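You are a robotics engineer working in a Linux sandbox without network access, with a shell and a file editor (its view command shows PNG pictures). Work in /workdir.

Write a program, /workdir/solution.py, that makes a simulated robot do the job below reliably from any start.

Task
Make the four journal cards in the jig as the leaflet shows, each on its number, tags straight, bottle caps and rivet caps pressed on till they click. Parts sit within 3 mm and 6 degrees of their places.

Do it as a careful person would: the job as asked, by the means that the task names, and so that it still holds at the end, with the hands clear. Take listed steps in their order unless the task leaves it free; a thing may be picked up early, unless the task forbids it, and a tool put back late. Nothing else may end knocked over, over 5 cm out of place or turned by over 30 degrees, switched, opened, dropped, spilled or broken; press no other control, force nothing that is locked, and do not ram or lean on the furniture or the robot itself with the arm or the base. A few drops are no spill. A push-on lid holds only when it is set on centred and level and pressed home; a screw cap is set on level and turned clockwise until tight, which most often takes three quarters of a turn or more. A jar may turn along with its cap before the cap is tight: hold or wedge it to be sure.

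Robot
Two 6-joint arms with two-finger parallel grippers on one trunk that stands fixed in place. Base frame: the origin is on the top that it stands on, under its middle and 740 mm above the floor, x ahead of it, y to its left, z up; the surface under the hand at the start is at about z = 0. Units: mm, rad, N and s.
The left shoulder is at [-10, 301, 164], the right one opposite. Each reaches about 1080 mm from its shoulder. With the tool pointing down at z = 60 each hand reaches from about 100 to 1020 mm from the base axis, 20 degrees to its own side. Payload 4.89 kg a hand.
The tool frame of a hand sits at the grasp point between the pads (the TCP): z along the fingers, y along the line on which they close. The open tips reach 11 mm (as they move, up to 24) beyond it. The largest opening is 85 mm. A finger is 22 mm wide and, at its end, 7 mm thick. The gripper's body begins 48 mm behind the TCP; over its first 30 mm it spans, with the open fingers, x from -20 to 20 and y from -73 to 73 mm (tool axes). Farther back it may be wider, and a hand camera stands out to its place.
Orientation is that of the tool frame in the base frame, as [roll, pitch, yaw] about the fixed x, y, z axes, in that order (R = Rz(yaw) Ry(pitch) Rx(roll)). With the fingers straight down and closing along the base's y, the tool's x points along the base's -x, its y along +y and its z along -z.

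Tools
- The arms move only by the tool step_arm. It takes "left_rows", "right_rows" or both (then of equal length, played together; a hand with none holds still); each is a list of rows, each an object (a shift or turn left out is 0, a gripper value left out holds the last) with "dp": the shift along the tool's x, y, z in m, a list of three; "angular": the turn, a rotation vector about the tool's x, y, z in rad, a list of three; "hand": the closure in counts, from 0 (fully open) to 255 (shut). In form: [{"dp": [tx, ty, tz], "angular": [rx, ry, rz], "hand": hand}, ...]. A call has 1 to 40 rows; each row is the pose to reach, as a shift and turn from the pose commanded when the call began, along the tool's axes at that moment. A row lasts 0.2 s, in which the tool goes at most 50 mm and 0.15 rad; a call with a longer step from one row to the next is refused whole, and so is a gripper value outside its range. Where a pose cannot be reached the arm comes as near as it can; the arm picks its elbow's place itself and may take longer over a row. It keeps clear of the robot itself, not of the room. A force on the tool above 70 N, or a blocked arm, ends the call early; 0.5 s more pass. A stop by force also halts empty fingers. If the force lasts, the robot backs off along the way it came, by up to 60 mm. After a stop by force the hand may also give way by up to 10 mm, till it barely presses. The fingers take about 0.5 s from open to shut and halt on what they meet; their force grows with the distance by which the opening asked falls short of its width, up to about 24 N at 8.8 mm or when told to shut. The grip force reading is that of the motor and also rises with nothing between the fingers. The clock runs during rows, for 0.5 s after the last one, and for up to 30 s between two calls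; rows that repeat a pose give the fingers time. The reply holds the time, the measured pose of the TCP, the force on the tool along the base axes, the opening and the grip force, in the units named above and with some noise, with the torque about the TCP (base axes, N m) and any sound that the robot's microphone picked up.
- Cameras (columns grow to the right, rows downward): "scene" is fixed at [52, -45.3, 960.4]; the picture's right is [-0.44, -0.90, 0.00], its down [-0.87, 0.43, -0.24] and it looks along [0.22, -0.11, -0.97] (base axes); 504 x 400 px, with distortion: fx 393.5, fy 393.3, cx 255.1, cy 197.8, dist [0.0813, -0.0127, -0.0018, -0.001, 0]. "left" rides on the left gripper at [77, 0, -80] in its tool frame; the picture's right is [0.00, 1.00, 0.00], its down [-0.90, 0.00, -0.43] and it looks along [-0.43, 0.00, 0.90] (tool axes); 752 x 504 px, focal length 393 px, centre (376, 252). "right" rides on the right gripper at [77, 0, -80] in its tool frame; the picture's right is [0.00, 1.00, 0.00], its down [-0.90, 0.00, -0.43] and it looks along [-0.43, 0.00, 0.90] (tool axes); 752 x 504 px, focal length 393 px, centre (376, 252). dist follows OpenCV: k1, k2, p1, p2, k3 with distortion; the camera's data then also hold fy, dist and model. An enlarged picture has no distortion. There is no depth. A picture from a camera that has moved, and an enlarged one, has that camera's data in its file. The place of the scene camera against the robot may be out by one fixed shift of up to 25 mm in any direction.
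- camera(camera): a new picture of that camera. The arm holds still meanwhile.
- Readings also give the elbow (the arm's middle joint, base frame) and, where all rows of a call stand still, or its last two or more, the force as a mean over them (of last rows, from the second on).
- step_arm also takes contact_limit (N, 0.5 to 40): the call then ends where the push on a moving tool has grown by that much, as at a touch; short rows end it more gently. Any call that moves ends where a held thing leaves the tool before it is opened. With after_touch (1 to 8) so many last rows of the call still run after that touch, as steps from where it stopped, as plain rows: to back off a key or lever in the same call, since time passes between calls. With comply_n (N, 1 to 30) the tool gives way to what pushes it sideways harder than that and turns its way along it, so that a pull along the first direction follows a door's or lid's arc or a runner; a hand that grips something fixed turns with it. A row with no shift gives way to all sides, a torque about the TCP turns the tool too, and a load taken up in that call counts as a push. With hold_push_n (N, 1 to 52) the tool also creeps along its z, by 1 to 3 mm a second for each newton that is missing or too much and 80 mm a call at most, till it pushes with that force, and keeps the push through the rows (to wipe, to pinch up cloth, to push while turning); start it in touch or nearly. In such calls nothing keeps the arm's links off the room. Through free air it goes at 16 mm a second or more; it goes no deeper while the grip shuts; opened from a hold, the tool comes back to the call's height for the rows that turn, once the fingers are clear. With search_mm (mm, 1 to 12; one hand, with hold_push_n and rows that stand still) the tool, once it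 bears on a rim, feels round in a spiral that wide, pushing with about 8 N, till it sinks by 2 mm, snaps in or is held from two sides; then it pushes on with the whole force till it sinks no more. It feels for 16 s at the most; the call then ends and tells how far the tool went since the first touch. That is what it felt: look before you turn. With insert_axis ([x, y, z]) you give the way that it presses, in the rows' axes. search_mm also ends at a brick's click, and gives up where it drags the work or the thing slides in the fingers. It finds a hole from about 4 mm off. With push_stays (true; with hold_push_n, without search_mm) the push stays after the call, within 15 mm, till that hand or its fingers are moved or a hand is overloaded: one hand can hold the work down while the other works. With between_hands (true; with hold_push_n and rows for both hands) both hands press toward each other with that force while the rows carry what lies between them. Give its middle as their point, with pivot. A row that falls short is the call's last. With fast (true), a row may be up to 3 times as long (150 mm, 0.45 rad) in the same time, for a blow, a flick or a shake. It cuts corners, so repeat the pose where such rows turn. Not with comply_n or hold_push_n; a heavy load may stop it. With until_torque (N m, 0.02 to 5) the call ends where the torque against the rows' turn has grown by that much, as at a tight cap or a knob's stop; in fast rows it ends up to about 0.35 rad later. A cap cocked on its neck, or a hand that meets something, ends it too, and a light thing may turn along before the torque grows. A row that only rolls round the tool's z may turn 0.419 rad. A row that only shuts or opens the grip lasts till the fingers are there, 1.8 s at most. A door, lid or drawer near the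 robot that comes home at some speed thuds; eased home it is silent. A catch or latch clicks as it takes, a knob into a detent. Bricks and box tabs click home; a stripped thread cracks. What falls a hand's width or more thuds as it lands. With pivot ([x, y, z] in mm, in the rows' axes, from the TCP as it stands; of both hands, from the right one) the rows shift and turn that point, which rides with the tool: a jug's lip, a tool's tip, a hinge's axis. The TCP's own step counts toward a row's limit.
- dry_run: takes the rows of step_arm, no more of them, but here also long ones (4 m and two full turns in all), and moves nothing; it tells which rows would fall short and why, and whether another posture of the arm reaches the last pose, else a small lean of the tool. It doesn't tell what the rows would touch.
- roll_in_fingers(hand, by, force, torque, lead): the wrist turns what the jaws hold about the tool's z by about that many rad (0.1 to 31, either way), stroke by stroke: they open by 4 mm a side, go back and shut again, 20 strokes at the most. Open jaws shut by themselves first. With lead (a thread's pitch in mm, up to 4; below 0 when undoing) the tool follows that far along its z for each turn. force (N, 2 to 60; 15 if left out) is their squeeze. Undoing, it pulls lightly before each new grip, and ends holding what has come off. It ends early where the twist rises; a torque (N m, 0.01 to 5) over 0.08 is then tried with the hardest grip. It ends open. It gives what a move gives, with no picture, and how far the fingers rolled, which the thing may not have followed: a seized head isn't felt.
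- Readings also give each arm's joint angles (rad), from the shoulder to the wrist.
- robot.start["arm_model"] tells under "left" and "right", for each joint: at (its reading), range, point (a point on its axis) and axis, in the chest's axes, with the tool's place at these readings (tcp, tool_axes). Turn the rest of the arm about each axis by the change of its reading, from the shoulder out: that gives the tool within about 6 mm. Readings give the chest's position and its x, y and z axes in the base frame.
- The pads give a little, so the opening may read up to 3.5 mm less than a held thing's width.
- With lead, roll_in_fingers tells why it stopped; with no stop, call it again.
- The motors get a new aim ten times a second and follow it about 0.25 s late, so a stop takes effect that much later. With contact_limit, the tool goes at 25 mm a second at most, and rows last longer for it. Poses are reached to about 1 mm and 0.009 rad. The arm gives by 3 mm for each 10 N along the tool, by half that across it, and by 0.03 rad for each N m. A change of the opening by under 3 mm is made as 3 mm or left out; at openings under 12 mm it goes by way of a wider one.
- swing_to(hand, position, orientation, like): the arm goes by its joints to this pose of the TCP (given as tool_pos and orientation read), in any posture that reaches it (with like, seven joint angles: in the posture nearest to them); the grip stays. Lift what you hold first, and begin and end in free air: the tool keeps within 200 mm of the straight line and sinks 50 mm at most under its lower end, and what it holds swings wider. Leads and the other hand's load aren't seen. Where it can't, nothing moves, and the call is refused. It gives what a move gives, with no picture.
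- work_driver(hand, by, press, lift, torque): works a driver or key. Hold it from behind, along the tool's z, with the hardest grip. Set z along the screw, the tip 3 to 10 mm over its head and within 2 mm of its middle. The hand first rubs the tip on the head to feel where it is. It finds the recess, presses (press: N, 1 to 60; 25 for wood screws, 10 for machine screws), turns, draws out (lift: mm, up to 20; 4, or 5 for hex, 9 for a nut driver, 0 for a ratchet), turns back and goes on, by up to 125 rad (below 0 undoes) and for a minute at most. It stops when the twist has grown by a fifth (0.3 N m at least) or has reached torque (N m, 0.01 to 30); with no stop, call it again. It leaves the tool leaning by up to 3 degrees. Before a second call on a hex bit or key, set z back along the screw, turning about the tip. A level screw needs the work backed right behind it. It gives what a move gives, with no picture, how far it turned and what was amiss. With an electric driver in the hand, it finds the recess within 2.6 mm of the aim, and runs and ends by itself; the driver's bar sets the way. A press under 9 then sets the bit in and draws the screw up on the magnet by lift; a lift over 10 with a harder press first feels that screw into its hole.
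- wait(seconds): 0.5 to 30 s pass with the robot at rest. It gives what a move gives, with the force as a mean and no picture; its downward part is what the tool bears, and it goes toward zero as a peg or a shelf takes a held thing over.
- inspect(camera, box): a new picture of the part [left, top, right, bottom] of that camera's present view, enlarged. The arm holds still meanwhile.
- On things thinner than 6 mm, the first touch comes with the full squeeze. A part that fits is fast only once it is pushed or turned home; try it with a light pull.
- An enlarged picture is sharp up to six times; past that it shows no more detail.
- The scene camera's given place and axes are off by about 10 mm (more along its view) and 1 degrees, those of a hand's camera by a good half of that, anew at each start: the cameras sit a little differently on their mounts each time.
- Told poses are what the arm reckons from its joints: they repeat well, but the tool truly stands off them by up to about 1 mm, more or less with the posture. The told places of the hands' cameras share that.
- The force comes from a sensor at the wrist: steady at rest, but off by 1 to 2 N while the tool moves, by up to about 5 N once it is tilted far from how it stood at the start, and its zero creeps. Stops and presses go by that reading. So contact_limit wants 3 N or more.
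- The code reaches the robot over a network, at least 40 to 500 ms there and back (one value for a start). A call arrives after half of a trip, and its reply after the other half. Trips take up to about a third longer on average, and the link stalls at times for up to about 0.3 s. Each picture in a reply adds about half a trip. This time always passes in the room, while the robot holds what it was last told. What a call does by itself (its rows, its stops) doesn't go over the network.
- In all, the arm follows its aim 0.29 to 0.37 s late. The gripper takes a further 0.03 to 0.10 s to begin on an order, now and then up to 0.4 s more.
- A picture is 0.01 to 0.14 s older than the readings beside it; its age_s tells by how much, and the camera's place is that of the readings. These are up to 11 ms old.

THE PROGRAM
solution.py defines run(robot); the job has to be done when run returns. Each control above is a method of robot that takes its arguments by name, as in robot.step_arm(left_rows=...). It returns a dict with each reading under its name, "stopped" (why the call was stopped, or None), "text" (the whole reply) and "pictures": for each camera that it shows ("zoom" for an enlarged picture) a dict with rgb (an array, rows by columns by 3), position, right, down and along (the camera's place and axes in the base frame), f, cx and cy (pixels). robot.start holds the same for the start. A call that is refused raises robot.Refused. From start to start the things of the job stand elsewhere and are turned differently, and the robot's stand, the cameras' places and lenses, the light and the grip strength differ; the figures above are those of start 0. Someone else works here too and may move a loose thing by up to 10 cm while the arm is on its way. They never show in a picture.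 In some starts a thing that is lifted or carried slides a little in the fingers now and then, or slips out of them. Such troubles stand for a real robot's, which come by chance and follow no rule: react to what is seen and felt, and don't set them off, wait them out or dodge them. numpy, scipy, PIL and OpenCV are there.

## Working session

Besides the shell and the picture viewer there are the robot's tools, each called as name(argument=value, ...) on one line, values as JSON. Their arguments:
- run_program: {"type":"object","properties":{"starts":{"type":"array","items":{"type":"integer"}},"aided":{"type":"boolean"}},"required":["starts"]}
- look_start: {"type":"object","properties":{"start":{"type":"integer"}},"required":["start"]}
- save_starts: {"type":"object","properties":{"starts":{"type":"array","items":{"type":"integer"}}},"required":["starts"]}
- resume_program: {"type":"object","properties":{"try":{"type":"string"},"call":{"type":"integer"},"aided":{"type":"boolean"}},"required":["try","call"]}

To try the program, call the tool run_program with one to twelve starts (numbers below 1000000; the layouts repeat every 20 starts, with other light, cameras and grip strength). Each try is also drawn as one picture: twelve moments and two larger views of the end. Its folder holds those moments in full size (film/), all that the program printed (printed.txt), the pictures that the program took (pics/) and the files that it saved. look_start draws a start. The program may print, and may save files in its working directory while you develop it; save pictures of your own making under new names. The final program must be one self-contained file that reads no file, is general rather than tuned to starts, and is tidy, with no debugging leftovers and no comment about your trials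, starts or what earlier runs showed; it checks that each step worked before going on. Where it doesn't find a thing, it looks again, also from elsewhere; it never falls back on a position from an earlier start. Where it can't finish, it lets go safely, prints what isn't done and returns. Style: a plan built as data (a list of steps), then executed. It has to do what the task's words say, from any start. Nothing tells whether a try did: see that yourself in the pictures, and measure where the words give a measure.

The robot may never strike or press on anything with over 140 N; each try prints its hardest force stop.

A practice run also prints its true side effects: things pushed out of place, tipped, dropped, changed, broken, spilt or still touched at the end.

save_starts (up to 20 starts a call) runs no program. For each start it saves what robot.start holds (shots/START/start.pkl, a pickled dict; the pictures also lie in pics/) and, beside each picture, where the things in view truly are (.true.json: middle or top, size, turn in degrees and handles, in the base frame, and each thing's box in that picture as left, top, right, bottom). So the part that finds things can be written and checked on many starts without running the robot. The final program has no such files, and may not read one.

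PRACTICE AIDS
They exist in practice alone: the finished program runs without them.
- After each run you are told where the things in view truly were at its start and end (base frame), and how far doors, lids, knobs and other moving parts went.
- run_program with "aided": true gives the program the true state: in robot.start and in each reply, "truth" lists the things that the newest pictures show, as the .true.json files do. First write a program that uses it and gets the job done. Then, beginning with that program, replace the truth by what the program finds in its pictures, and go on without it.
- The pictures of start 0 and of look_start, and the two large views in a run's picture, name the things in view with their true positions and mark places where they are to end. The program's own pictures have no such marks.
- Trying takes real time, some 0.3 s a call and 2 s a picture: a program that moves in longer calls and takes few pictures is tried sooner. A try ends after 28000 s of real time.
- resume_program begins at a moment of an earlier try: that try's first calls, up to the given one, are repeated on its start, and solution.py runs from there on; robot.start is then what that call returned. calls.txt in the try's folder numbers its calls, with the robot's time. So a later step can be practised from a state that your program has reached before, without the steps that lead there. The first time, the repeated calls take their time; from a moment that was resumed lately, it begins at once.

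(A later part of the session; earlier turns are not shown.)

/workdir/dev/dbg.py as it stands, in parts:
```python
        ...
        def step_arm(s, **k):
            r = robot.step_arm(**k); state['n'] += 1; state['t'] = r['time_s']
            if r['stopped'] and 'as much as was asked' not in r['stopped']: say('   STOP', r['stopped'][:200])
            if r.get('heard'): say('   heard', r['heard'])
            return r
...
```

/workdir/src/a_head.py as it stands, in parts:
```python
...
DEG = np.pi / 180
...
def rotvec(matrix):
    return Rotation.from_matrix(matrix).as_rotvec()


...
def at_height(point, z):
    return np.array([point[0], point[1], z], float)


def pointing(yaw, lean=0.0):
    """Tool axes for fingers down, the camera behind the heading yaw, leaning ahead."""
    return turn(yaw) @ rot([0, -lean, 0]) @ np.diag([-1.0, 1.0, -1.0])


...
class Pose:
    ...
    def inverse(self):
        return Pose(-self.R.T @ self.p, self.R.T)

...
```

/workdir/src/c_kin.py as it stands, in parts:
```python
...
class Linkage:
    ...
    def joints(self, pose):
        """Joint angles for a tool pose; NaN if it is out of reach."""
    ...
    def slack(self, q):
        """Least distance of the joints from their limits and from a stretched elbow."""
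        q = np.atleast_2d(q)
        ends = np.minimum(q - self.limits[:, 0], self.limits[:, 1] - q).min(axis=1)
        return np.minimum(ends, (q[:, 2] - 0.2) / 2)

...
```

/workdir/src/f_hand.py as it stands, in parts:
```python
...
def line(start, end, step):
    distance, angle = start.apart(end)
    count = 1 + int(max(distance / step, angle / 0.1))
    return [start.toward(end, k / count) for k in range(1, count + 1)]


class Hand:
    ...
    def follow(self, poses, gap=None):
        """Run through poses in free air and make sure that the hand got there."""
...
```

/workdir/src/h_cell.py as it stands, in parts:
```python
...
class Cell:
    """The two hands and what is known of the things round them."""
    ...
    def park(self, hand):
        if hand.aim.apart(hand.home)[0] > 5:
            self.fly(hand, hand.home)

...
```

```bash
cd /workdir; cat src/i_work.py dev/dbg.py dev/off.py build.sh
```

```text
# ---------------------------------------------------------------- the steps

SQUEEZE = 4.5
RELEASE = 7.0
NUDGES = [(0, 0), (0, 0), (0.8, 0), (-0.8, 0), (0, 0.8), (0, -0.8)]
PRESS_FORCES = (20, 28, 36)
ATTEMPTS = 8


@dataclass
class Step:
    """Put a part on the card with this number, or a card into its pocket."""
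    kind: Kind
    number: int
    place: Pose             # in the frame of the card or pocket
    after: Kind = None      # what has to be on that card already
    label: object = None

    def __str__(self):
        return f'card {self.number}' if self.kind is CARD else f'{self.kind.name} on card {self.number}'


class Fitter:
    """Carries out steps in a surveyed cell."""

    def __init__(self, cell):
        self.cell = cell
        self.last_seen = {}
        self.origin = None
        self.failed_tools = []

    def base(self, step):
        return self.cell.pockets[step.number] if step.kind is CARD else self.cell.placed[CARD, step.number]

    def seat(self, step):
        return self.base(step).pose @ step.place

    def perform(self, step):
        """Do a step, trying again after mishaps; gives None or the reason why it is not done."""
        if step.after and (step.after, step.number) not in self.cell.placed:
            return f'the {step.after.name} under it is missing'
        self.failed_tools, reason = [], None
        for _ in range(ATTEMPTS):
            try:
                if (step.kind, step.number) not in self.cell.placed:
                    hand, spin = self.take(step)
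                    self.put(hand, step, spin)
                return self.press(step) if HANDLING[step.kind].loose else None
            except Missing as trouble:
                return str(trouble)
            except Trouble as trouble:
                reason = str(trouble)
                self.free_hand()
        return reason

    def free_hand(self):
        """After a mishap: lay a held part back, note where a dropped one fell, and lift the fingers."""
        hand = self.cell.active
        with suppress(Trouble):
            if hand.load:
                hand.check_grip()
                tool = self.origin @ hand.hold.tool
                self.cell.travel(hand, hovering(tool))
                self.lower(hand, tool, 10, 4)
                self.cell.loose.insert(0, self.let_go(hand))
        if hand.load:
            part = self.let_go(hand)
            self.last_seen[part.kind] = part.pose.p
            self.cell.phantoms = []
        with suppress(Trouble):
            hand.rise()

    # ---- choosing

    def strain(self, hand, tools, gaps, without=None):
        """The cost of working in each of these poses; infinite where the arm does not fit."""
        obstacles = self.cell.obstacles(hand, self.cell.near(tools[0].p, 220, without))
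        lifted = [tool.shifted(2 * UP) for tool in tools]
        fingers, rest = np.min([hand.clearance(lifted, gap, obstacles) for gap in gaps]
                               + [hand.clearance([hovering(tool) for tool in tools], gaps[0], obstacles)], axis=0)
        cost = 3 * np.maximum(0, 2.6 - fingers) + np.maximum(0, 24 - rest) / 8 + (hand is not self.cell.active) / 2
        return np.where((fingers > 1) & (rest > 0), cost, np.inf)

    def choose(self, part, seat):
        """The hand and hold that suit both the part where it lies and its seat, and the turn to give it."""
        way, holds, options = HANDLING[part.kind], HOLDS[part.kind], []
        picks = [part.pose @ hold.tool for hold in holds]
        puts = [seat @ hold.tool for hold in holds]
        if part.kind is not CARD:
            puts = [tool.shifted(max(way.loose, tips_below(tool, way.width, seat.p[2])) * UP) for tool in puts]
        failures = [sum(np.dot(tool.apart(other), [1, 30]) < 12 for other in self.failed_tools) for tool in picks]
        for hand in (hand for hand in self.cell.hands if hand.aligned):
            picking = self.strain(hand, picks, (way.width + way.play, way.width), part) + 2 * np.array(failures)
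            putting = self.strain(hand, puts, (way.width + RELEASE,), part)
            angles = [np.array([hand.arm.joints(tool) for tool in tools]) for tools in (picks, puts)]
            for i, j in itertools.product(*(np.flatnonzero(np.isfinite(cost)) for cost in (picking, putting))):
                if i == j or part.kind.round and holds[i].family == holds[j].family:
                    turning = abs(angles[0][i, 5] - angles[1][j, 5]) + abs(angles[0][i, 5] - hand.angles[5])
                    cost = picking[i] + putting[j] + holds[i].cost + 0.1 * turning + (i != j and part.kind is not RIVET)
                    options.append((cost, hand, holds[i], holds[j].heading - holds[i].heading))
        if not options:
            self.cell.loose.sort(key=lambda other: other is not part)
            raise Trouble(f'neither hand can get at the {part}')
        return min(options, key=lambda option: option[0])[1:]

    # ---- taking

    def find(self, step):
        matches = [part for part in self.cell.loose if part.kind is step.kind and part.label == step.label]
        if matches and step.kind not in self.last_seen:
            return matches[-1]
        try:
            return self.cell.search(step.kind, step.label, self.last_seen.pop(step.kind, self.seat(step).p))
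        except Missing:
            if not matches:
                raise
            return matches[-1]

    def lose(self, part):
        self.last_seen[part.kind] = part.pose.p
        self.cell.phantoms.append(part.pose.p)
        raise Trouble(f'the {part} is not where it was')

    def take(self, step):
        """Pick up the part for a step; gives the hand and the turn that the part is to get."""
        cell, way = self.cell, HANDLING[step.kind]
        part, opening = self.find(step), way.width + way.play
        for _ in range(3):
            before = part.pose
            hand, hold, spin = self.choose(part, self.seat(step))
            shots = cell.view_twice(hand, part, part.pose @ hold.tool, opening)
            if not cell.locate(part, shots) or part.label != step.label:
                cell.loose.remove(part)
                self.lose(part)
            if np.dot(part.pose.apart(before), [1, 30]) < 4:
                break
        tool = part.pose @ hold.tool
        self.failed_tools.append(tool)
        hand.settle(tool.shifted(-(part.kind.height + 6) * tool.R[:, 2]))
        if hand.feel(tool, 4):
            if hand.pose.apart(tool)[0] > 3:
                raise Trouble(f'the fingers met something on their way to the {part}')
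            hand.play([hand.aim.shifted((0.7 + tip_reach(way.width) - tip_reach(opening)) * UP)] * 2)
        hand.grip(way.width - SQUEEZE)
        if not -3 < hand.gap - way.width < 2:
            hand.grip(opening)
            raise Trouble(f'the fingers did not close squarely on the {part}')
        cell.loose.remove(part)
        hand.load, hand.hold, self.origin = part, replace(hold, tool=part.pose.inverse() @ hand.pose), part.pose
        hand.rise()
        return hand, spin

    # ---- putting

    def gauge(self, hand, shot):
        """Measure how the part sits in the fingers."""
        part = hand.load
        part.pose = expected = hand.carried
        share = fit(part, [shot], LEVEL, 2)
        if share < 0.55 or abs((part.pose.p - expected.p) @ hand.pose.R[:, 0]) > 0.9:
            level, part.pose = (share, part.pose), expected
            share, part.pose = max(level, (fit(part, [shot], LOOSE, 5), part.pose), key=lambda trial: trial[0])
        if share < 0.4:
            raise Trouble(f'the {part} sits askew in the fingers')
        hand.hold.tool = part.pose.inverse() @ hand.pose

    def lower(self, hand, tool, lead, force):
        """Come straight down on a pose till something is felt; gives the height above it at the end."""
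        hand.settle(tool.shifted((lead + 3) * UP))
        hand.feel(tool.shifted(-1.5 * UP), force)
        return hand.pose.p[2] - tool.p[2]

    def let_go(self, hand):
        part, hand.load = hand.load, None
        part.pose = hand.carried
        hand.grip(hand.hold.width + RELEASE)
        return part

    def put(self, hand, step, spin):
        cell, way, base = self.cell, HANDLING[step.kind], self.base(step)
        turned = Pose.flat(0, 0, 0, spin)
        shots = cell.view_twice(hand, base, self.seat(step) @ turned @ hand.hold.tool)
        if fit(base, shots, LEVEL, 3, cell.cover(base)) < 0.25:
            raise Trouble(f'the {base} cannot be made out')
        shot = shots[-1]
        for offset in NUDGES:
            self.gauge(hand, shot)
            tool = (self.seat(step) @ turned @ hand.hold.tool).shifted([*offset, 0])
            hand.heard = ''
            if self.lower(hand, tool, way.lead, 7) < way.engaged:
                break
            hand.rise()
            shot = hand.shoot(frame(hand.load, hand.carried))
        else:
            raise Trouble(f'the {hand.load} does not go down into its place')
        part = cell.placed[step.kind, step.number] = self.let_go(hand)
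        part.pose = (self.seat(step) @ turned).shifted(way.loose * UP)
        self.confirm(hand, step)

    def seated(self, step, part):
        off = self.seat(step).inverse() @ part.pose
        yaw = wrap(off.yaw, DAISY.period if part.kind is DAISY else 2 * np.pi) if part.kind.period else 0
        return (np.hypot(*off.p[:2]) < 1.6 and abs(off.p[2] - HANDLING[part.kind].loose / 2) < 2.2
                and abs(yaw) < 3 * DEG and off.R[2, 2] > np.cos(5 * DEG))

    def confirm(self, hand, step):
        """Look at a part that has just been let go; if it is off its seat, it counts as loose again."""
        cell, part = self.cell, self.cell.placed[step.kind, step.number]
        hand.rise()
        if fit(part, [hand.shoot(frame(part))], LEVEL, 2, cell.cover(part)) > 0.55 and self.seated(step, part):
            return
        found = cell.locate(part, cell.view_twice(hand, part, hand.aim))
        if found and self.seated(step, part):
            return
        del cell.placed[step.kind, step.number]
        if not found:
            self.lose(part)
        cell.loose.append(part)
        raise Trouble(f'the {part} did not settle in its place')

    def press(self, step):
        """Press a cap home with the shut fingertips; gives None once it has clicked."""
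        cell, part = self.cell, self.cell.placed[step.kind, step.number]
        tools = [Pose(part.top + tip_reach(0) * UP, pointing(heading * DEG)) for heading in range(0, 360, 15)]
        _, hand, tool = min(((cost + 0.3 * hand.effort(tool), hand, tool) for hand in cell.hands
                             for cost, tool in zip(self.strain(hand, tools, (0,), part), tools) if np.isfinite(cost)),
                            key=lambda option: option[0], default=(0, None, None))
        if hand is None:
            return 'neither hand can press it'
        for force in PRESS_FORCES:
            if 'snap' in cell.active.heard:
                break
            hand.heard = ''
            cell.travel(hand, hovering(tool), 0)
            hand.settle(tool.shifted(4 * UP), 0.8)
            hand.feel(tool.shifted(-(5 + force / 2) * UP), force)
            hand.rise()
        part.pose = Pose(self.seat(step).p, part.pose.R)
        return None if 'snap' in cell.active.heard else 'it did not click'


NUMBERS = (8, 5, 3, 9)
COLOURS = ('yellow', 'white', 'orange', 'pink')
PLAN = [
    *(Step(CARD, n, Pose.flat(0, 0, POCKET.height), label=n) for n in NUMBERS),
    *(Step(DAISY, n, Pose.flat(*DAISY_POST, 3), CARD, colour) for n, colour in zip(NUMBERS, COLOURS)),
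    *(Step(CAP, n, Pose.flat(*DAISY_POST, 6), DAISY) for n in NUMBERS),
    *(Step(TAG, n, Pose.flat(TAG_POST[0] - TAG_HOLE, TAG_POST[1], 3), CARD) for n in NUMBERS),
    *(Step(RIVET, n, Pose.flat(*TAG_POST, 6), TAG) for n in NUMBERS)]


def run(robot):
    cell = Cell(robot)
    try:
        cell.survey()
    except Trouble as trouble:
        print(f'Not done: no card is made, because {trouble}.')
        return
    fitter = Fitter(cell)
    faults = [(step, fitter.perform(step)) for step in PLAN]
    with suppress(Trouble):
        cell.park(cell.active)
    for step, fault in faults:
        if fault:
            print(f'Not done: {step} ({fault}).')
    if not any(fault for _, fault in faults):
        print('All four cards are made.')

import pickle, time, traceback
_run = run
def run(robot):
    np.set_printoptions(precision=2, suppress=True, linewidth=200)
    log = open('log.txt', 'w'); G = globals(); state = dict(n=0, t=0, cell=None); shots = []
    def say(*a): print(f"[{state['n']} {state['t']:.0f}s]", *a, file=log, flush=True)
    def fmt(P): return f'{P.p} yaw {P.yaw/DEG:.1f} tilt {np.arccos(min(1, abs(P.R[2, 2])))/DEG:.1f}'
    class Spy:
        start, Refused = robot.start, robot.Refused
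        def step_arm(s, **k):
            r = robot.step_arm(**k); state['n'] += 1; state['t'] = r['time_s']
            if r['stopped'] and 'as much as was asked' not in r['stopped']: say('   STOP', r['stopped'][:200])
            if r.get('heard'): say('   heard', r['heard'])
            return r
        def inspect(s, **k):
            state['n'] += 1; return robot.inspect(**k)
    def wrapm(owner, name, after=None, before=None):
        old = G[name] if owner is None else getattr(owner, name)
        def new(*a, **k):
            b = before(*a, **k) if before else None
            r = old(*a, **k)
            if after: after(r, b, *a, **k)
            return r
        G.__setitem__(name, new) if owner is None else setattr(owner, name, new)
    def init(s, *a):
        Exception.__init__(s, *a); say('!! TROUBLE', type(s).__name__, *a); state['troubles'] = state.get('troubles', 0) + 1
    Trouble.__init__ = init
    def keep(s, b, h, *a):
        s.index = len(shots)
        shots.append(dict(rgb=cv2.imencode('.png', s.rgb.astype(np.uint8))[1] if 0 else None, told=(s.told.p, s.told.R), f=s.focal, middle=s.middle, side=h.side, gap=h.gap, tool=(h.pose.p, h.pose.R),
                          load=h.load and (h.load.kind.name, h.carried.p, h.carried.R), n=state['n']))
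    wrapm(Hand, 'shoot', keep)
    fits = []
    def onfit(r, b, t, sh, slack, *a):
        state['fit'] = r; fits.append((t.kind.name, [s.index for s in sh], slack, t.pose.p, t.pose.R, r, sys._getframe(2).f_code.co_name))
    import sys
    wrapm(None, 'fit', onfit)
    wrapm(Cell, '__init__', lambda r, b, c, *a: state.update(cell=c))
    wrapm(Cell, 'align', lambda r, b, c, h, j, o: say('align', h.side, h.aligned, h.correction.p, rotvec(h.correction.R)*1000, fmt(j.pose)))
    wrapm(Cell, 'survey', lambda r, b, c: say('survey', [sum(p.kind is k for p in c.loose) for k in HANDLING], [p.pose.p[:2].round() for p in c.loose if p.kind is RIVET]))
    wrapm(Cell, 'search', lambda r, b, *a: say('  search found', r, fmt(r.pose)))
    wrapm(Cell, 'locate', lambda r, b, c, p, s: say('  locate', r, p, fmt(p.pose), 'was', b.p, 'shares', [round(float(f[5]), 2) for f in fits[b.k:]], 'shots', [x.index for x in s]),
          lambda c, p, s: (lambda P: (setattr(P, 'k', len(fits)), P)[1])(Pose(p.pose.p, p.pose.R)))
    wrapm(Fitter, 'perform', lambda r, b, f, s: r and say('== FAILED', s, r), lambda f, s: say('==', s))
    wrapm(Fitter, 'choose', lambda r, b, *a: say('  choose', r[0].side, round(r[1].heading/DEG), r[1].family, 'spin', round(r[2]/DEG)))
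    wrapm(Fitter, 'take', lambda r, b, *a: say('  taken gap', r[0].gap))
    def gauged(r, b, f, h, shot):
        d = b.inverse() @ h.carried; say('  gauge d_tool', h.pose.R.T @ (h.carried.p - b.p), 'rot', h.pose.R.T @ rotvec(h.carried.R @ b.R.T)/DEG, 'shares', [round(float(x[5]), 2) for x in fits[b.k:]], 'shot', shot.index, 'base', fits[b.k-1][3], round(float(fits[b.k-1][5]), 2))
    wrapm(Fitter, 'gauge', gauged, lambda f, h, s: (lambda P: (setattr(P, 'k', len(fits)), P)[1])(h.carried))
    wrapm(Hand, 'settle', lambda r, b, h, t, *a: state.update(settled=(h.pose.p - t.p, state['n'] - b)), lambda *a: state['n'])
    wrapm(Hand, 'feel', lambda r, b, h, t, lim: say('  feel', lim, r, 'settled', *state['settled'], 'end', h.pose.p - t.p, 'z', h.pose.p[2], 'F', h.force))
    wrapm(Fitter, 'seated', lambda r, b, f, s, p: say('  seated', r, fmt(f.seat(s).inverse() @ p.pose), 'share', round(float(state['fit']), 2)))
    t = time.time()
    try: _run(Spy())
    except Exception: say(traceback.format_exc()); raise
    finally:
        c = state['cell']
        pickle.dump(dict(shots=shots, fits=fits, cal={h.side: (h.correction.p, h.correction.R, h.white) for h in c.hands}, tiles=c.tiles,
                         things=[(t.kind.name, t.pose.p, t.pose.R, t.label) for t in c.loose + list(c.pockets.values()) + list(c.placed.values())],
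                         solids=[(s.pose.p, s.pose.R, s.size, s.round) for s in c.tall + c.low]), open('state.pkl', 'wb'))
        print('troubles', state.get('troubles', 0), 'real', round(time.time()-t))
import glob, json, pickle, sys, time
exec(''.join(open(f).read() for f in sorted(glob.glob('/workdir/src/*.py'))))
np.set_printoptions(precision=2, suppress=True, linewidth=200)
class FakeRobot:
    def __init__(s, k=0): s.start = pickle.load(open(f'/workdir/shots/{k%40}/start.pkl', 'rb'))
def loadshot(name, gap=85, hand=None, correction=None):
    name = name.replace('.png', '')
    j = json.load(open(name+'.json')); j['rgb'] = cv2.imread(name+'.png')[..., ::-1]
    hand = hand or Hand(FakeRobot(), 'left'); hand.gap = gap
    if correction is not None: hand.correction = correction
    s = Shot(j, hand, []); s.blockers = hand.blockers(s.told @ CAMERA_MOUNT.inverse()); return s
def canvas(shot, k=1, gamma=1.0):
    im = (255*(shot.rgb[..., ::-1]/255)**gamma).astype(np.uint8)
    return cv2.resize(im, None, fx=k, fy=k, interpolation=cv2.INTER_CUBIC)
def dots(im, shot, P, col=(0, 255, 0), k=1, r=1):
    for u, v in (shot.project(np.reshape(P, (-1, 3)))+.5)*k-.5: cv2.circle(im, (int(round(u)), int(round(v))), r, col, -1)
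def draw(im, shot, thing, col=(0, 255, 0), k=1, r=0):
    P = thing.pose @ shot.outline(thing.kind, thing.pose)[:, :3]; ok = shot.shows(P)
    dots(im, shot, P[ok], col, k, r); dots(im, shot, P[~ok], (0, 0, 255), k, r)
def sheet(ims, cols, out='/workdir/tmp/a.png', w=None):
    if w: ims = [cv2.resize(i, (w, w*i.shape[0]//i.shape[1]), interpolation=cv2.INTER_AREA) for i in ims]
    while len(ims) % cols: ims.append(ims[0]*0)
    cv2.imwrite(out, np.vstack([np.hstack(ims[i:i+cols]) for i in range(0, len(ims), cols)]))
CAL0 = nudge(np.array([-0.61, -1.56, -8.94, 0.00336, 0.00439, 0.00723]))
def loadstate(run, only=None):
    st = pickle.load(open(f'/workdir/runs/{run}/state.pkl', 'rb'))
    hands = {s: Hand(FakeRobot(int(run.split('start')[1])), s) for s in ('left', 'right')}
    for s, h in hands.items(): h.correction = Pose(*st['cal'][s][:2]); h.white = st['cal'][s][2]; h.gap = 85
    shots = []
    files = sorted(glob.glob(f'/workdir/runs/{run}/pics/*_zoom.png'), key=lambda f: int(f.split('/')[-1].split('_')[0]))
    st['files'] = files
    for k, d in enumerate(st['shots']):
        if only is not None and k not in only: shots.append(None); continue
        if d['rgb'] is None: d['rgb'] = cv2.imread(files[k])[..., ::-1]
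        p, R = d['told']; h = hands[d['side']]; h.gap = d.get('gap', 85)
        s = Shot(dict(rgb=d['rgb'], position=p, right=R[:, 0], down=R[:, 1], along=R[:, 2], f=d['f'], cx=d['middle'][0]+.5, cy=d['middle'][1]+.5), h, [])
        s.blockers = h.blockers(s.told @ CAMERA_MOUNT.inverse()); shots.append(s)
    return st, hands, shots
def drawsolid(im, s, so, col=(255, 0, 255), k=1):
    p, R, size, _ = so; P = Pose(p, R); h = np.array(size, float)/2
    if max(size) > 1000: return
    c = loop([(h[0], h[1]), (-h[0], h[1]), (-h[0], -h[1]), (h[0], -h[1])], size[2], 4)[:, :3]
    dots(im, s, P @ c, col, k, 0)
#!/bin/bash
cd /workdir; if [ "$1" = final ]; then cat src/*.py > solution.py; else cat src/*.py dev/dbg.py > solution.py; fi; python -c "import solution" && wc -l solution.py
```

```bash
cd /workdir; sed -n 1,90p runs/016_start0/log.txt | cut -c1-190; ls runs/016_start0; ls runs/016_start0/film
```

```text
[21 40s] align right True [ 3.69  3.08 -8.9 ] [-3.27 -3.02 -0.91] [ 334.82 -159.6    12.  ] yaw -90.0 tilt 0.0
[36 72s] align left True [-0.53 -2.45 -8.96] [1.   4.23 6.89] [ 334.82 -159.6    12.  ] yaw -90.0 tilt 0.0
[55 122s] survey [4, 4, 4, 4, 4] [array([ 285., -447.]), array([ 293., -506.]), array([ 450., -227.]), array([ 189., -221.])]
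[55 122s] == card 8
[55 122s]   choose right 180 (0, -3) spin 0
[59 129s]   locate True card 8 [283.57 146.3   16.89] yaw -83.4 tilt 0.0 was [283.33 146.05  17.  ] shares [0.89, 0.89] shots [24, 25]
[63 135s]   feel 4 False settled [ 0.03 -0.4   0.12] 3 end [ 0.43  0.2  -0.38] z 33.2 F [-0.4  0.2  0. ]
[65 139s]   taken gap 56.0
[69 143s]   gauge d_tool [-0.53 -0.73 -0.  ] rot [ 0.   -0.   -0.22] shares [0.74] shot 27 base [ 380.89 -104.27   12.  ] 0.64
[75 152s]   feel 7 False settled [ 0.29 -0.36 -0.21] 5 end [-0.21  0.04  1.09] z 36.1 F [-0.5  0.3  3.1]
[78 155s]   seated True [ 0.73 -0.47  0.  ] yaw -0.0 tilt 0.0 share 0.94
[78 155s] == card 5
[78 155s]   choose right 180 (0, -3) spin 0
[82 160s]   locate True card 5 [198.19 136.22  17.23] yaw -83.3 tilt 0.0 was [197.87 135.96  17.  ] shares [0.86, 0.85] shots [29, 30]
[88 169s]   feel 4 False settled [ 0.91  0.18 -0.31] 5 end [ 0.81 -0.52  0.09] z 34.0 F [ 0.1  0.  -0.1]
[90 173s]   taken gap 56.0
[94 178s]   gauge d_tool [-0.04 -0.99 -0.  ] rot [ 0.    0.   -0.34] shares [0.77] shot 32 base [ 381.07 -214.2    12.  ] 0.97
[97 184s]   feel 7 False settled [0.38 0.24 0.63] 2 end [0.38 0.04 1.33] z 36.8 F [-0.2 -0.3  3.7]
[100 187s]   seated True [-0.08 -0.02  0.  ] yaw -0.3 tilt 0.0 share 0.86
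[100 187s] == card 3
[100 187s]   choose right 180 (0, -3) spin 0
[104 192s]   locate True card 3 [296.62  34.9   17.03] yaw -83.3 tilt 0.0 was [296.35  34.03  17.  ] shares [0.87, 0.88] shots [34, 35]
[110 200s]   feel 4 False settled [ 0.18 -0.1   0.39] 5 end [-0.12  0.1   0.39] z 34.1 F [ 0.3  0.2 -0.1]
[112 204s]   taken gap 56.0
[116 208s]   gauge d_tool [-0.44 -0.29 -0.  ] rot [ 0.    0.   -0.02] shares [0.98] shot 37 base [ 288.86 -104.37   12.  ] 0.94
[118 212s]   feel 7 False settled [ 0.23 -0.31  0.33] 1 end [ 0.63 -0.21  1.53] z 37.3 F [-0.9  0.4  2.8]
[121 215s]   seated True [0.26 0.14 0.  ] yaw -0.0 tilt 0.0 share 0.97
[121 215s] == card 9
[121 215s]   choose right 180 (0, -3) spin 0
[125 219s]   locate True card 9 [211.11  25.07  17.16] yaw -83.3 tilt 0.0 was [210.79  24.67  17.  ] shares [0.86, 0.86] shots [39, 40]
[129 226s]   feel 4 False settled [0.09 0.43 0.45] 3 end [ 0.09 -0.07 -0.35] z 33.5 F [ 0.1 -0.1 -0.3]
[131 229s]   taken gap 56.0
[135 234s]   gauge d_tool [-0.03 -0.07 -0.  ] rot [-0.    0.    0.02] shares [0.83] shot 42 base [ 288.89 -214.41   12.  ] 0.88
[139 240s]   feel 7 False settled [-0.02  0.4   0.06] 3 end [0.18 0.4  1.86] z 36.9 F [-1.  -0.5  4.1]
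[142 244s]   seated True [-0.4   0.09  0.  ] yaw -0.1 tilt 0.0 share 0.87
[142 244s] == daisy on card 8
[142 244s]   choose right 165 (0, -1.2) spin 0
[146 247s]   locate True daisy yellow [ 316.27 -337.58   17.87] yaw -89.9 tilt 0.0 was [ 317.17 -337.98   17.  ] shares [0.94, 0.94] shots [44, 45]
[150 254s]   feel 4 False settled [-0.07  0.28  0.12] 3 end [-0.07  0.18 -0.18] z 39.3 F [-0.3  0.  -0.5]
[152 258s]   taken gap 36.7
[156 263s]   gauge d_tool [ 0.11 -0.27 -0.  ] rot [-0.   -0.   -0.71] shares [0.62] shot 47 base [ 380.56 -104.84   20.  ] 0.99
[161 271s]   feel 7 True settled [-0.3   0.28 -0.13] 4 end [-0.2   0.28  3.17] z 46.1 F [0.3 0.4 1.1]
[164 274s]   seated True [-0.92 -0.09 -0.  ] yaw -0.3 tilt 0.0 share 0.95
[164 274s] == daisy on card 5
[164 274s]   choose left 15 (0, -1.2) spin 0
[170 287s]   locate True daisy white [ 453.02 -337.86   17.63] yaw -90.0 tilt 0.0 was [ 453.2  -338.14   17.  ] shares [0.94, 0.93] shots [49, 50]
[176 296s]   feel 4 False settled [ 0.48  0.16 -0.04] 5 end [0.38 0.16 0.16] z 39.4 F [0.2 0.4 0.4]
[178 299s]   taken gap 36.7
[182 303s]   gauge d_tool [-0.16  0.87  0.  ] rot [-0.   -0.    1.18] shares [0.63] shot 52 base [ 381.76 -214.89   20.  ] 0.77
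[188 312s]   feel 7 False settled [ 0.51 -0.58 -0.27] 5 end [ 0.81 -0.28  2.43] z 45.8 F [ 1.6 -0.1  3.8]
[191 315s]   seated True [ 0.38  0.79 -0.  ] yaw 0.8 tilt 0.0 share 0.87
[191 315s] == daisy on card 3
[191 315s]   choose right 135 (-10, -1.2) spin 0
[196 325s]   locate True daisy orange [ 248.29 -337.49   17.29] yaw -90.0 tilt 0.0 was [ 249.24 -338.08   17.  ] shares [0.95, 0.95] shots [54, 55]
[198 329s]   feel 4 False settled [-0.19 -0.22 -0.22] 1 end [ 0.71  0.08 -0.05] z 39.5 F [ 0.3 -0.1 -0.2]
[200 333s]   taken gap 36.7
[204 338s]   gauge d_tool [-0.25 -0.91 -0.04] rot [ 0.09 -0.   -0.52] shares [0.68] shot 57 base [ 289.04 -104.77   20.  ] 0.78
[206 342s]   feel 7 True settled [-0.39 -0.06 -0.01] 1 end [0.11 0.14 3.89] z 47.5 F [0.3 0.2 1.5]
[209 346s]   seated True [-0.15 -0.1  -0.  ] yaw -0.4 tilt 0.0 share 0.94
[209 346s] == daisy on card 9
[209 346s]   choose right 15 (0, -1.2) spin 0
[213 352s]   locate True daisy pink [ 384.18 -337.71   17.12] yaw -89.9 tilt 0.0 was [ 385.18 -338.01   17.  ] shares [0.93, 0.93] shots [59, 60]
[219 361s]   feel 4 False settled [0.32 0.41 0.17] 5 end [-0.88 -0.09 -0.13] z 38.6 F [-0.1 -0.2 -0.3]
[221 364s]   taken gap 36.7
[225 368s]   gauge d_tool [-0.   -0.94  0.  ] rot [-0.   -0.   -1.24] shares [0.68] shot 62 base [ 288.66 -214.54   20.  ] 0.96
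[231 377s]   feel 7 True settled [ 0.5   0.28 -0.08] 5 end [0.4  0.58 2.72] z 45.7 F [ 0.3 -0.8  1.5]
[234 380s]   seated True [-0.59 -0.18  0.  ] yaw -1.0 tilt 0.0 share 0.94
[234 380s] == bottle cap on card 8
[234 380s]   choose left 0 (12, -0.5) spin 0
[240 393s]   locate True bottle cap [ 453.01 -402.42   16.58] yaw -89.9 tilt 0.0 was [ 453.38 -404.02   15.  ] shares [0.85, 0.86] shots [64, 65]
[243 398s]   feel 4 False settled [-0.3   0.2   0.47] 2 end [0.2  0.21 0.67] z 42.1 F [ 0.5 -0.9 -0.2]
[245 403s] !! TROUBLE Trouble the fingers did not close squarely on the bottle cap
[246 405s]   choose left 180 (-12, -0.5) spin 0
[250 413s]   locate True bottle cap [ 450.86 -406.09   14.49] yaw -89.9 tilt 2.1 was [ 453.01 -402.42   16.58] shares [0.68, 0.78] shots [66, 67]
[250 413s]   choose left 180 (-12, -0.5) spin 0
[254 417s]   locate True bottle cap [ 450.68 -406.6    15.75] yaw -89.9 tilt 0.0 was [ 450.86 -406.09   14.49] shares [0.69, 0.7] shots [68, 69]
[256 422s]   feel 4 False settled [ 0.23 -0.02  0.29] 1 end [-0.07  0.4   0.79] z 41.4 F [ 0.4 -1.6  0. ]
[258 425s]   taken gap 28.4
[263 432s]   gauge d_tool [-0.54 -0.49 -0.12] rot [0. 0. 0.] shares [0.62] shot 71 base [ 381.49 -105.19   20.  ] 0.97
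[266 437s]   feel 7 False settled [ 0.08  0.34 -0.15] 2 end [0.38 0.04 2.55] z 52.7 F [ 0.1 -0.5  5. ]
[269 442s]   seated True [0.24 0.43 1.3 ] yaw 0.0 tilt 0.0 share 0.84
[272 448s]    heard snap
[272 448s]   feel 20 True settled [0.28 0.23 0.17] 1 end [ 0.98  0.13 13.67] z 58.0 F [ 0.  -0.4  2.6]
[273 449s] == bottle cap on card 5
[273 449s]   choose left 135 (-12, -0.5) spin 0
[277 454s]   locate True bottle cap [ 385.72 -404.08   14.26] yaw -90.0 tilt 1.4 was [ 385.45 -404.11   15.  ] shares [0.66, 0.76] shots [73, 74]
[281 461s]   feel 4 False settled [-0.04 -0.06 -0.76] 3 end [-0.1  -0.47 -0.61] z 38.6 F [ 0.  -1.6  0.2]
[283 465s]   taken gap 28.8
[287 469s]   gauge d_tool [ 1.35 -1.78 -3.33] rot [8.73 2.02 2.  ] shares [0.61, 0.83] shot 76 base [ 382.11 -215.1    20.  ] 0.73
[290 474s]   feel 7 True settled [ 0.12  0.33 -0.76] 2 end [ 0.22 -0.47  7.74] z 53.0 F [ 0.  -1.6  1.2]
calls.txt
film
film.png
log.txt
pics
printed.txt
solution.py
state.pkl
00_0s.png
01_49s.png
02_88s.png
03_137s.png
04_190s.png
05_263s.png
06_329s.png
07_458s.png
08_629s.png
09_780s.png
10_914s.png
11_1031s.png
```

View /workdir/start0/pics/000_scene.png

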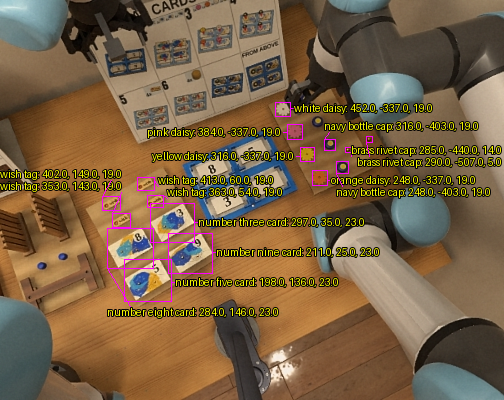

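```bash
cd /workdir; sed -n '352,365p;393,408p;524,531p' runs/016_start0/calls.txt | cut -c1-260; cat runs/016_start0/printed.txt | head -30
```

```text
352 587.2 s step_arm
353 588.4 s step_arm
354 588.5 s inspect
355 589.8 s step_arm
356 590.8 s step_arm
357 591.7 s step_arm
358 592.7 s step_arm
359 593.7 s step_arm
360 594.7 s step_arm
361 596.0 s step_arm
362 597.6 s step_arm
363 599.2 s step_arm
364 601.2 s step_arm
365 603.6 s step_arm
393 642.7 s step_arm
394 642.8 s inspect
395 644.5 s step_arm
396 645.8 s step_arm
397 647.4 s step_arm
398 649.0 s step_arm
399 651.0 s step_arm
400 652.1 s step_arm
401 658.5 s step_arm
402 658.6 s inspect
403 660.3 s step_arm
404 660.4 s inspect
405 661.9 s step_arm
406 663.5 s step_arm
407 665.0 s step_arm
408 666.6 s step_arm
524 849.8 s inspect
525 851.6 s step_arm
526 852.7 s step_arm
527 853.9 s step_arm
528 855.3 s step_arm
529 856.9 s step_arm
530 858.4 s step_arm
531 860.6 s step_arm
Not done: bottle cap on card 9 (neither hand can get at the bottle cap).
Not done: tag on card 9 (neither hand can get at the tag).
Not done: rivet cap on card 9 (the tag under it is missing).
troubles 31 real 477
```

```bash
cd /workdir; cat > solution.py <<'E'
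import numpy as np
def run(robot):
    print(robot.start['text'][:1500])
    rows=[{'dp':[0,0,0.0015*k]} for k in range(1,10)]
    print('DRY', robot.dry_run(right_rows=rows)['text'][:1500])
    r=robot.step_arm(right_rows=rows, contact_limit=4)
    print('STEP', r['text'][:1500])
    rows=[{'dp':[0,0,0]} for k in range(1,4)]
    r=robot.step_arm(right_rows=rows)
    print('STEP', r['text'][:1500])
E
```

```text
(no output)
```

resume_program(try="016_start0", call=395)

```text
start 0: the program ran to its end; ended at 647 s after 3 calls; force stops 0; side effects: none; picture: runs/017_start0/film.png
truly, at the start (base frame, mm): number eight card middle [284.0, 146.0, 23.0], turned -83.0 degrees; yellow daisy middle [316.0, -337.0, 19.0], turned -90.0 degrees; wish tag middle [353.0, 143.0, 19.0], turned -83.0 degrees; number five card middle [198.0, 136.0, 23.0], turned -83.0 degrees; white daisy middle [452.0, -337.0, 19.0], turned -90.0 degrees; wish tag middle [363.0, 54.0, 19.0], turned -83.0 degrees; number three card middle [297.0, 35.0, 23.0], turned -83.0 degrees; orange daisy middle [248.0, -337.0, 19.0], turned -90.0 degrees; wish tag middle [402.0, 149.0, 19.0], turned -83.0 degrees; number nine card middle [211.0, 25.0, 23.0], turned -83.0 degrees; pink daisy middle [384.0, -337.0, 19.0], turned -90.0 degrees; wish tag middle [413.0, 60.0, 19.0], turned -83.0 degrees; navy bottle cap middle [248.0, -403.0, 19.0], turned -90.0 degrees; brass rivet cap middle [285.0, -440.0, 14.0], turned -152.0 degrees; navy bottle cap middle [316.0, -403.0, 19.0], turned -90.0 degrees; brass rivet cap middle [290.0, -507.0, 5.0], turned -166.0 degrees
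truly, at the end (base frame, mm): number eight card middle [381.0, -105.0, 26.0], turned -90.0 degrees; yellow daisy middle [381.0, -84.0, 25.0], turned -90.0 degrees; wish tag middle [353.0, 143.0, 19.0], turned -83.0 degrees; number five card middle [382.0, -214.0, 26.0], turned -90.0 degrees; white daisy middle [381.0, -193.0, 25.0], turned -89.0 degrees; wish tag middle [363.0, 54.0, 19.0], turned -83.0 degrees; number three card middle [289.0, -104.0, 26.0], turned -90.0 degrees; orange daisy middle [289.0, -84.0, 25.0], turned -90.0 degrees; wish tag middle [402.0, 149.0, 19.0], turned -83.0 degrees; number nine card middle [289.0, -214.0, 26.0], turned -90.0 degrees; pink daisy middle [289.0, -194.0, 25.0], turned -91.0 degrees; wish tag middle [413.0, 60.0, 19.0], turned -83.0 degrees; navy bottle cap middle [248.0, -404.0, 19.0], turned -90.0 degrees; brass rivet cap middle [285.0, -440.0, 14.0], turned -152.0 degrees; navy bottle cap middle [382.0, -194.0, 30.0], turned -90.0 degrees; brass rivet cap middle [290.0, -507.0, 5.0], turned -166.0 degrees
eft_elbow: [-171.1, 413.9, 520.9]
right_tool_pos: [251.6, -397.7, 53.1]
right_orientation: [3.138, 0.21, 1.049]
right_force: [0.5, 0.2, -0.4]
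right_moment: [-0.01, 0.1, 0.01]
right_finger_gap: 38.9
right_finger_force: 0.1
right_joint angles: [-0.339, -0.609, 0.0, 2.773, 2.129, 1.777, 1.758]
right_elbow: [-166.9, -333.1, 512.9]
right joints allow a turn about the tool's z of: [0.0, -1.222]
chest position: [-0.0, 0.0, 163.9]
chest axes: [[1.0, 0.0, 0.0], [0.0, 1.0, 0.0], [0.0, 0.0, 1.0]]
DRY right hand would fall short: row 2, 3, 4, 5, 6, 7, 8, 9 (row 2: the arm would meet the robot's body; short by 3.0 mm and 0.0 rad; no clear posture reaches the last pose from here; it does with the tool turned by [0.122, 0.227, -0.052] rad about the base axes)
STEP time_s: 645.7
left_tool_pos: [200.7, 286.3, 561.0]
left_orientation: [3.138, -0.002, 3.14]
left_force: [-0.3, -0.6, -0.7]
left_moment: [0.12, -0.02, 0.02]
left_finger_gap: 85.1
left_finger_force: 0.0
left_joint angles: [0.005, -0.572, 0.0, 1.34, 0.764, 1.574, 0.002]
left_elbow: [-171.1, 413.9, 520.9]
right_tool_pos: [251.6, -397.7, 53.1]
right_orientation: [3.138, 0.21, 1.049]
right_force: [0.1, 0.1, -0.6]
right_moment: [0.0, 0.06, 0.02]
right_finger_gap: 38.9
right_finger_force: 0.1
right_joint angles: [-0.339, -0.609, 0.0, 2.773, 2.129, 1.777, 1.759]
right_elbow: [-166.9, -333.1, 512.9]
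right hand out of reach, approached as far as the arm can: row 2 (row 2: the arm would meet the robot's body; short by 3.0 mm and 0.0 rad)
right joints allow a turn about the tool's z of: [0.0, -1.222]
chest position: [-0.0, 0.0, 163.9]
chest axes: [[1.0, 0.0, 0.0], [0.0, 1.0, 0.0], [0.0, 0.0, 1.0]]
STEP time_s: 647.1
left_tool_pos: [200.7, 286.3, 561.0]
left_orientation: [3.138, -0.002, 3.14]
left_force: [-0.3, -0.5, -0.8]
left_mean force: [-0.23, -0.54, -0.79]
left_moment: [0.09, -0.03, 0.02]
left_finger_gap: 85.1
left_finger_force: 0.0
left_joint angles: [0.005, -0.572, 0.0, 1.34, 0.764, 1.574, 0.002]
left_elbow: [-171.1, 413.9, 520.9]
right_tool_pos: [251.6, -397.7, 53.1]
right_orientation: [3.138, 0.21, 1.049]
right_force: [0.3, -0.1, -0.3]
right_mean force: [0.28, -0.02, -0.55]
right_moment: [0.03, 0.08, 0.01]
right_finger_gap: 38.9
right_finger_force: 0.0
right_joint angles: [-0.339, -0.609, 0.0, 2.773, 2.129, 1.777, 1.759]
right_elbow: [-166.9, -333.1, 512.9]
right joints allow a turn about the tool's z of: [0.0, -1.222]
chest position: [-0.0, 0.0, 163.9]
chest axes: [[1.0, 0.0, 0.0], [0.0, 1.0, 0.0], [0.0, 0.0, 1.0]]
```

```bash
cd /workdir; cat src/a_head.py src/c_kin.py src/d_room.py > /dev/null; cat src/*.py > solution.py; cat >> solution.py <<'E'

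def run(robot):
    import pickle, re
    cell = Cell(robot)
    for hand in cell.hands:
        hand.follow([hand.aim]); cell.park(hand)
    hand = cell.hands[0]
    hand.follow(line(hand.aim, Pose(np.array([480., -300, 200]), pointing(0)), 30))
    rng = np.random.default_rng(int(abs(robot.start['right_tool_pos'][0])*10))
    out = []
    while len(out) < 260:
        ang = rng.uniform(-80, 85)*DEG; z = rng.choice([28, 45, 82, 150, 250]); lean = rng.choice([0, 0, 5, -5, 12, -12, 22, -22, 32, -32]); heading = rng.uniform(0, 360)
        R = pointing(heading*DEG, lean*DEG)
        u = np.array([np.cos(ang), np.sin(ang), 0]); b = at_height(hand.arm.base, z)
        rs = np.linspace(400, 130, 28)
        poses = [Pose(b + r*u, R) for r in rs]
        q0 = hand.arm.joints(poses[0]); qs = hand.arm.joints(hand.aim)
        if not hand.arm.slack(q0)[0] > 0.1: continue
        pre = hand.arm.poses(qs + np.linspace(0, 1, 7)[1:-1, None]*(q0-qs))
        steps = [hand.aim.inverse() @ p for p in pre + poses]
        rows = [{'dp': (s.p/1000).tolist(), 'angular': rotvec(s.R).tolist()} for s in steps]
        try: t = robot.dry_run(right_rows=rows)['text']
        except robot.Refused as e: t = 'REFUSED ' + str(e)
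        out.append((ang, z, lean, heading, [(p.p, p.R) for p in pre + poses], t))
    pickle.dump(out, open('dry.pkl', 'wb'))
E
```

```text
(no output)
```

run_program(starts=[8,10])

```text
start 8: the program ran to its end; ended at 132 s after 265 calls; force stops 0; side effects: none; picture: runs/018_start8/film.png
truly, at the start (base frame, mm): number eight card middle [314.0, -144.0, 23.0], turned -94.0 degrees; yellow daisy middle [235.0, -652.0, 19.0], turned -96.0 degrees; wish tag middle [381.0, -160.0, 19.0], turned -94.0 degrees; number five card middle [228.0, -138.0, 23.0], turned -94.0 degrees; white daisy middle [370.0, -667.0, 19.0], turned -96.0 degrees; wish tag middle [374.0, -250.0, 19.0], turned -94.0 degrees; number three card middle [306.0, -256.0, 23.0], turned -94.0 degrees; orange daisy middle [167.0, -645.0, 19.0], turned -96.0 degrees; wish tag middle [431.0, -164.0, 19.0], turned -94.0 degrees; number nine card middle [220.0, -250.0, 23.0], turned -94.0 degrees; pink daisy middle [302.0, -660.0, 19.0], turned -96.0 degrees; wish tag middle [424.0, -254.0, 19.0], turned -94.0 degrees; navy bottle cap middle [160.0, -711.0, 19.0], turned -96.0 degrees; brass rivet cap middle [212.0, -425.0, 5.0], turned -17.0 degrees; navy bottle cap middle [227.0, -718.0, 19.0], turned -96.0 degrees; brass rivet cap middle [442.0, -665.0, 5.0], turned -108.0 degrees
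truly, at the end (base frame, mm): number eight card middle [314.0, -144.0, 23.0], turned -94.0 degrees; wish tag middle [381.0, -160.0, 19.0], turned -94.0 degrees; number five card middle [228.0, -138.0, 23.0], turned -94.0 degrees; wish tag middle [374.0, -250.0, 19.0], turned -94.0 degrees; number three card middle [306.0, -256.0, 23.0], turned -94.0 degrees; wish tag middle [431.0, -164.0, 19.0], turned -94.0 degrees; number nine card middle [220.0, -250.0, 23.0], turned -94.0 degrees; wish tag middle [424.0, -254.0, 19.0], turned -94.0 degrees; brass rivet cap middle [466.0, -490.0, 5.0], turned 154.0 degrees; card leaflet middle [610.0, -431.0, 133.0], turned -87.0 degrees; card rest middle [316.0, -201.0, 9.0], turned -94.0 degrees; grooved side middle [418.0, -24.0, 66.0], turned -90.0 degrees; blue finial middle [330.0, -8.0, 17.0], turned -90.0 degrees; grooved side middle [418.0, 56.0, 66.0], turned -90.0 degrees; frame rest middle [350.0, 16.0, 11.0], turned -90.0 degrees; blue finial middle [330.0, 40.0, 17.0], turned -90.0 degrees

start 10: the program ran to its end; ended at 128 s after 265 calls; force stops 0; side effects: none; picture: runs/018_start10/film.png
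truly, at the start (base frame, mm): number eight card middle [337.0, -139.0, 23.0], turned -91.0 degrees; yellow daisy middle [316.0, -637.0, 19.0], turned -90.0 degrees; wish tag middle [405.0, -152.0, 19.0], turned -91.0 degrees; number five card middle [251.0, -138.0, 23.0], turned -91.0 degrees; white daisy middle [452.0, -637.0, 19.0], turned -90.0 degrees; wish tag middle [403.0, -242.0, 19.0], turned -91.0 degrees; number three card middle [334.0, -251.0, 23.0], turned -91.0 degrees; orange daisy middle [248.0, -637.0, 19.0], turned -90.0 degrees; wish tag middle [455.0, -153.0, 19.0], turned -91.0 degrees; number nine card middle [249.0, -250.0, 23.0], turned -91.0 degrees; pink daisy middle [384.0, -637.0, 19.0], turned -90.0 degrees; wish tag middle [453.0, -243.0, 19.0], turned -91.0 degrees; navy bottle cap middle [248.0, -703.0, 19.0], turned -90.0 degrees; brass rivet cap middle [495.0, -532.0, 5.0], turned 148.0 degrees; navy bottle cap middle [316.0, -703.0, 19.0], turned -90.0 degrees; brass rivet cap middle [423.0, -769.0, 14.0], turned 41.0 degrees
truly, at the end (base frame, mm): number eight card middle [337.0, -139.0, 23.0], turned -91.0 degrees; wish tag middle [405.0, -152.0, 19.0], turned -91.0 degrees; number five card middle [251.0, -138.0, 23.0], turned -91.0 degrees; white daisy middle [452.0, -637.0, 19.0], turned -90.0 degrees; wish tag middle [403.0, -242.0, 19.0], turned -91.0 degrees; number three card middle [334.0, -251.0, 23.0], turned -91.0 degrees; wish tag middle [455.0, -153.0, 19.0], turned -91.0 degrees; number nine card middle [249.0, -250.0, 23.0], turned -91.0 degrees; wish tag middle [453.0, -243.0, 19.0], turned -91.0 degrees; brass rivet cap middle [495.0, -532.0, 5.0], turned 148.0 degrees; card leaflet middle [624.0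, -459.0, 133.0], turned -90.0 degrees; card rest middle [342.0, -196.0, 9.0], turned -91.0 degrees; grooved side middle [418.0, -24.0, 66.0], turned -90.0 degrees; blue finial middle [330.0, -8.0, 17.0], turned -90.0 degrees; grooved side middle [418.0, 56.0, 66.0], turned -90.0 degrees; frame rest middle [350.0, 16.0, 11.0], turned -90.0 degrees
```

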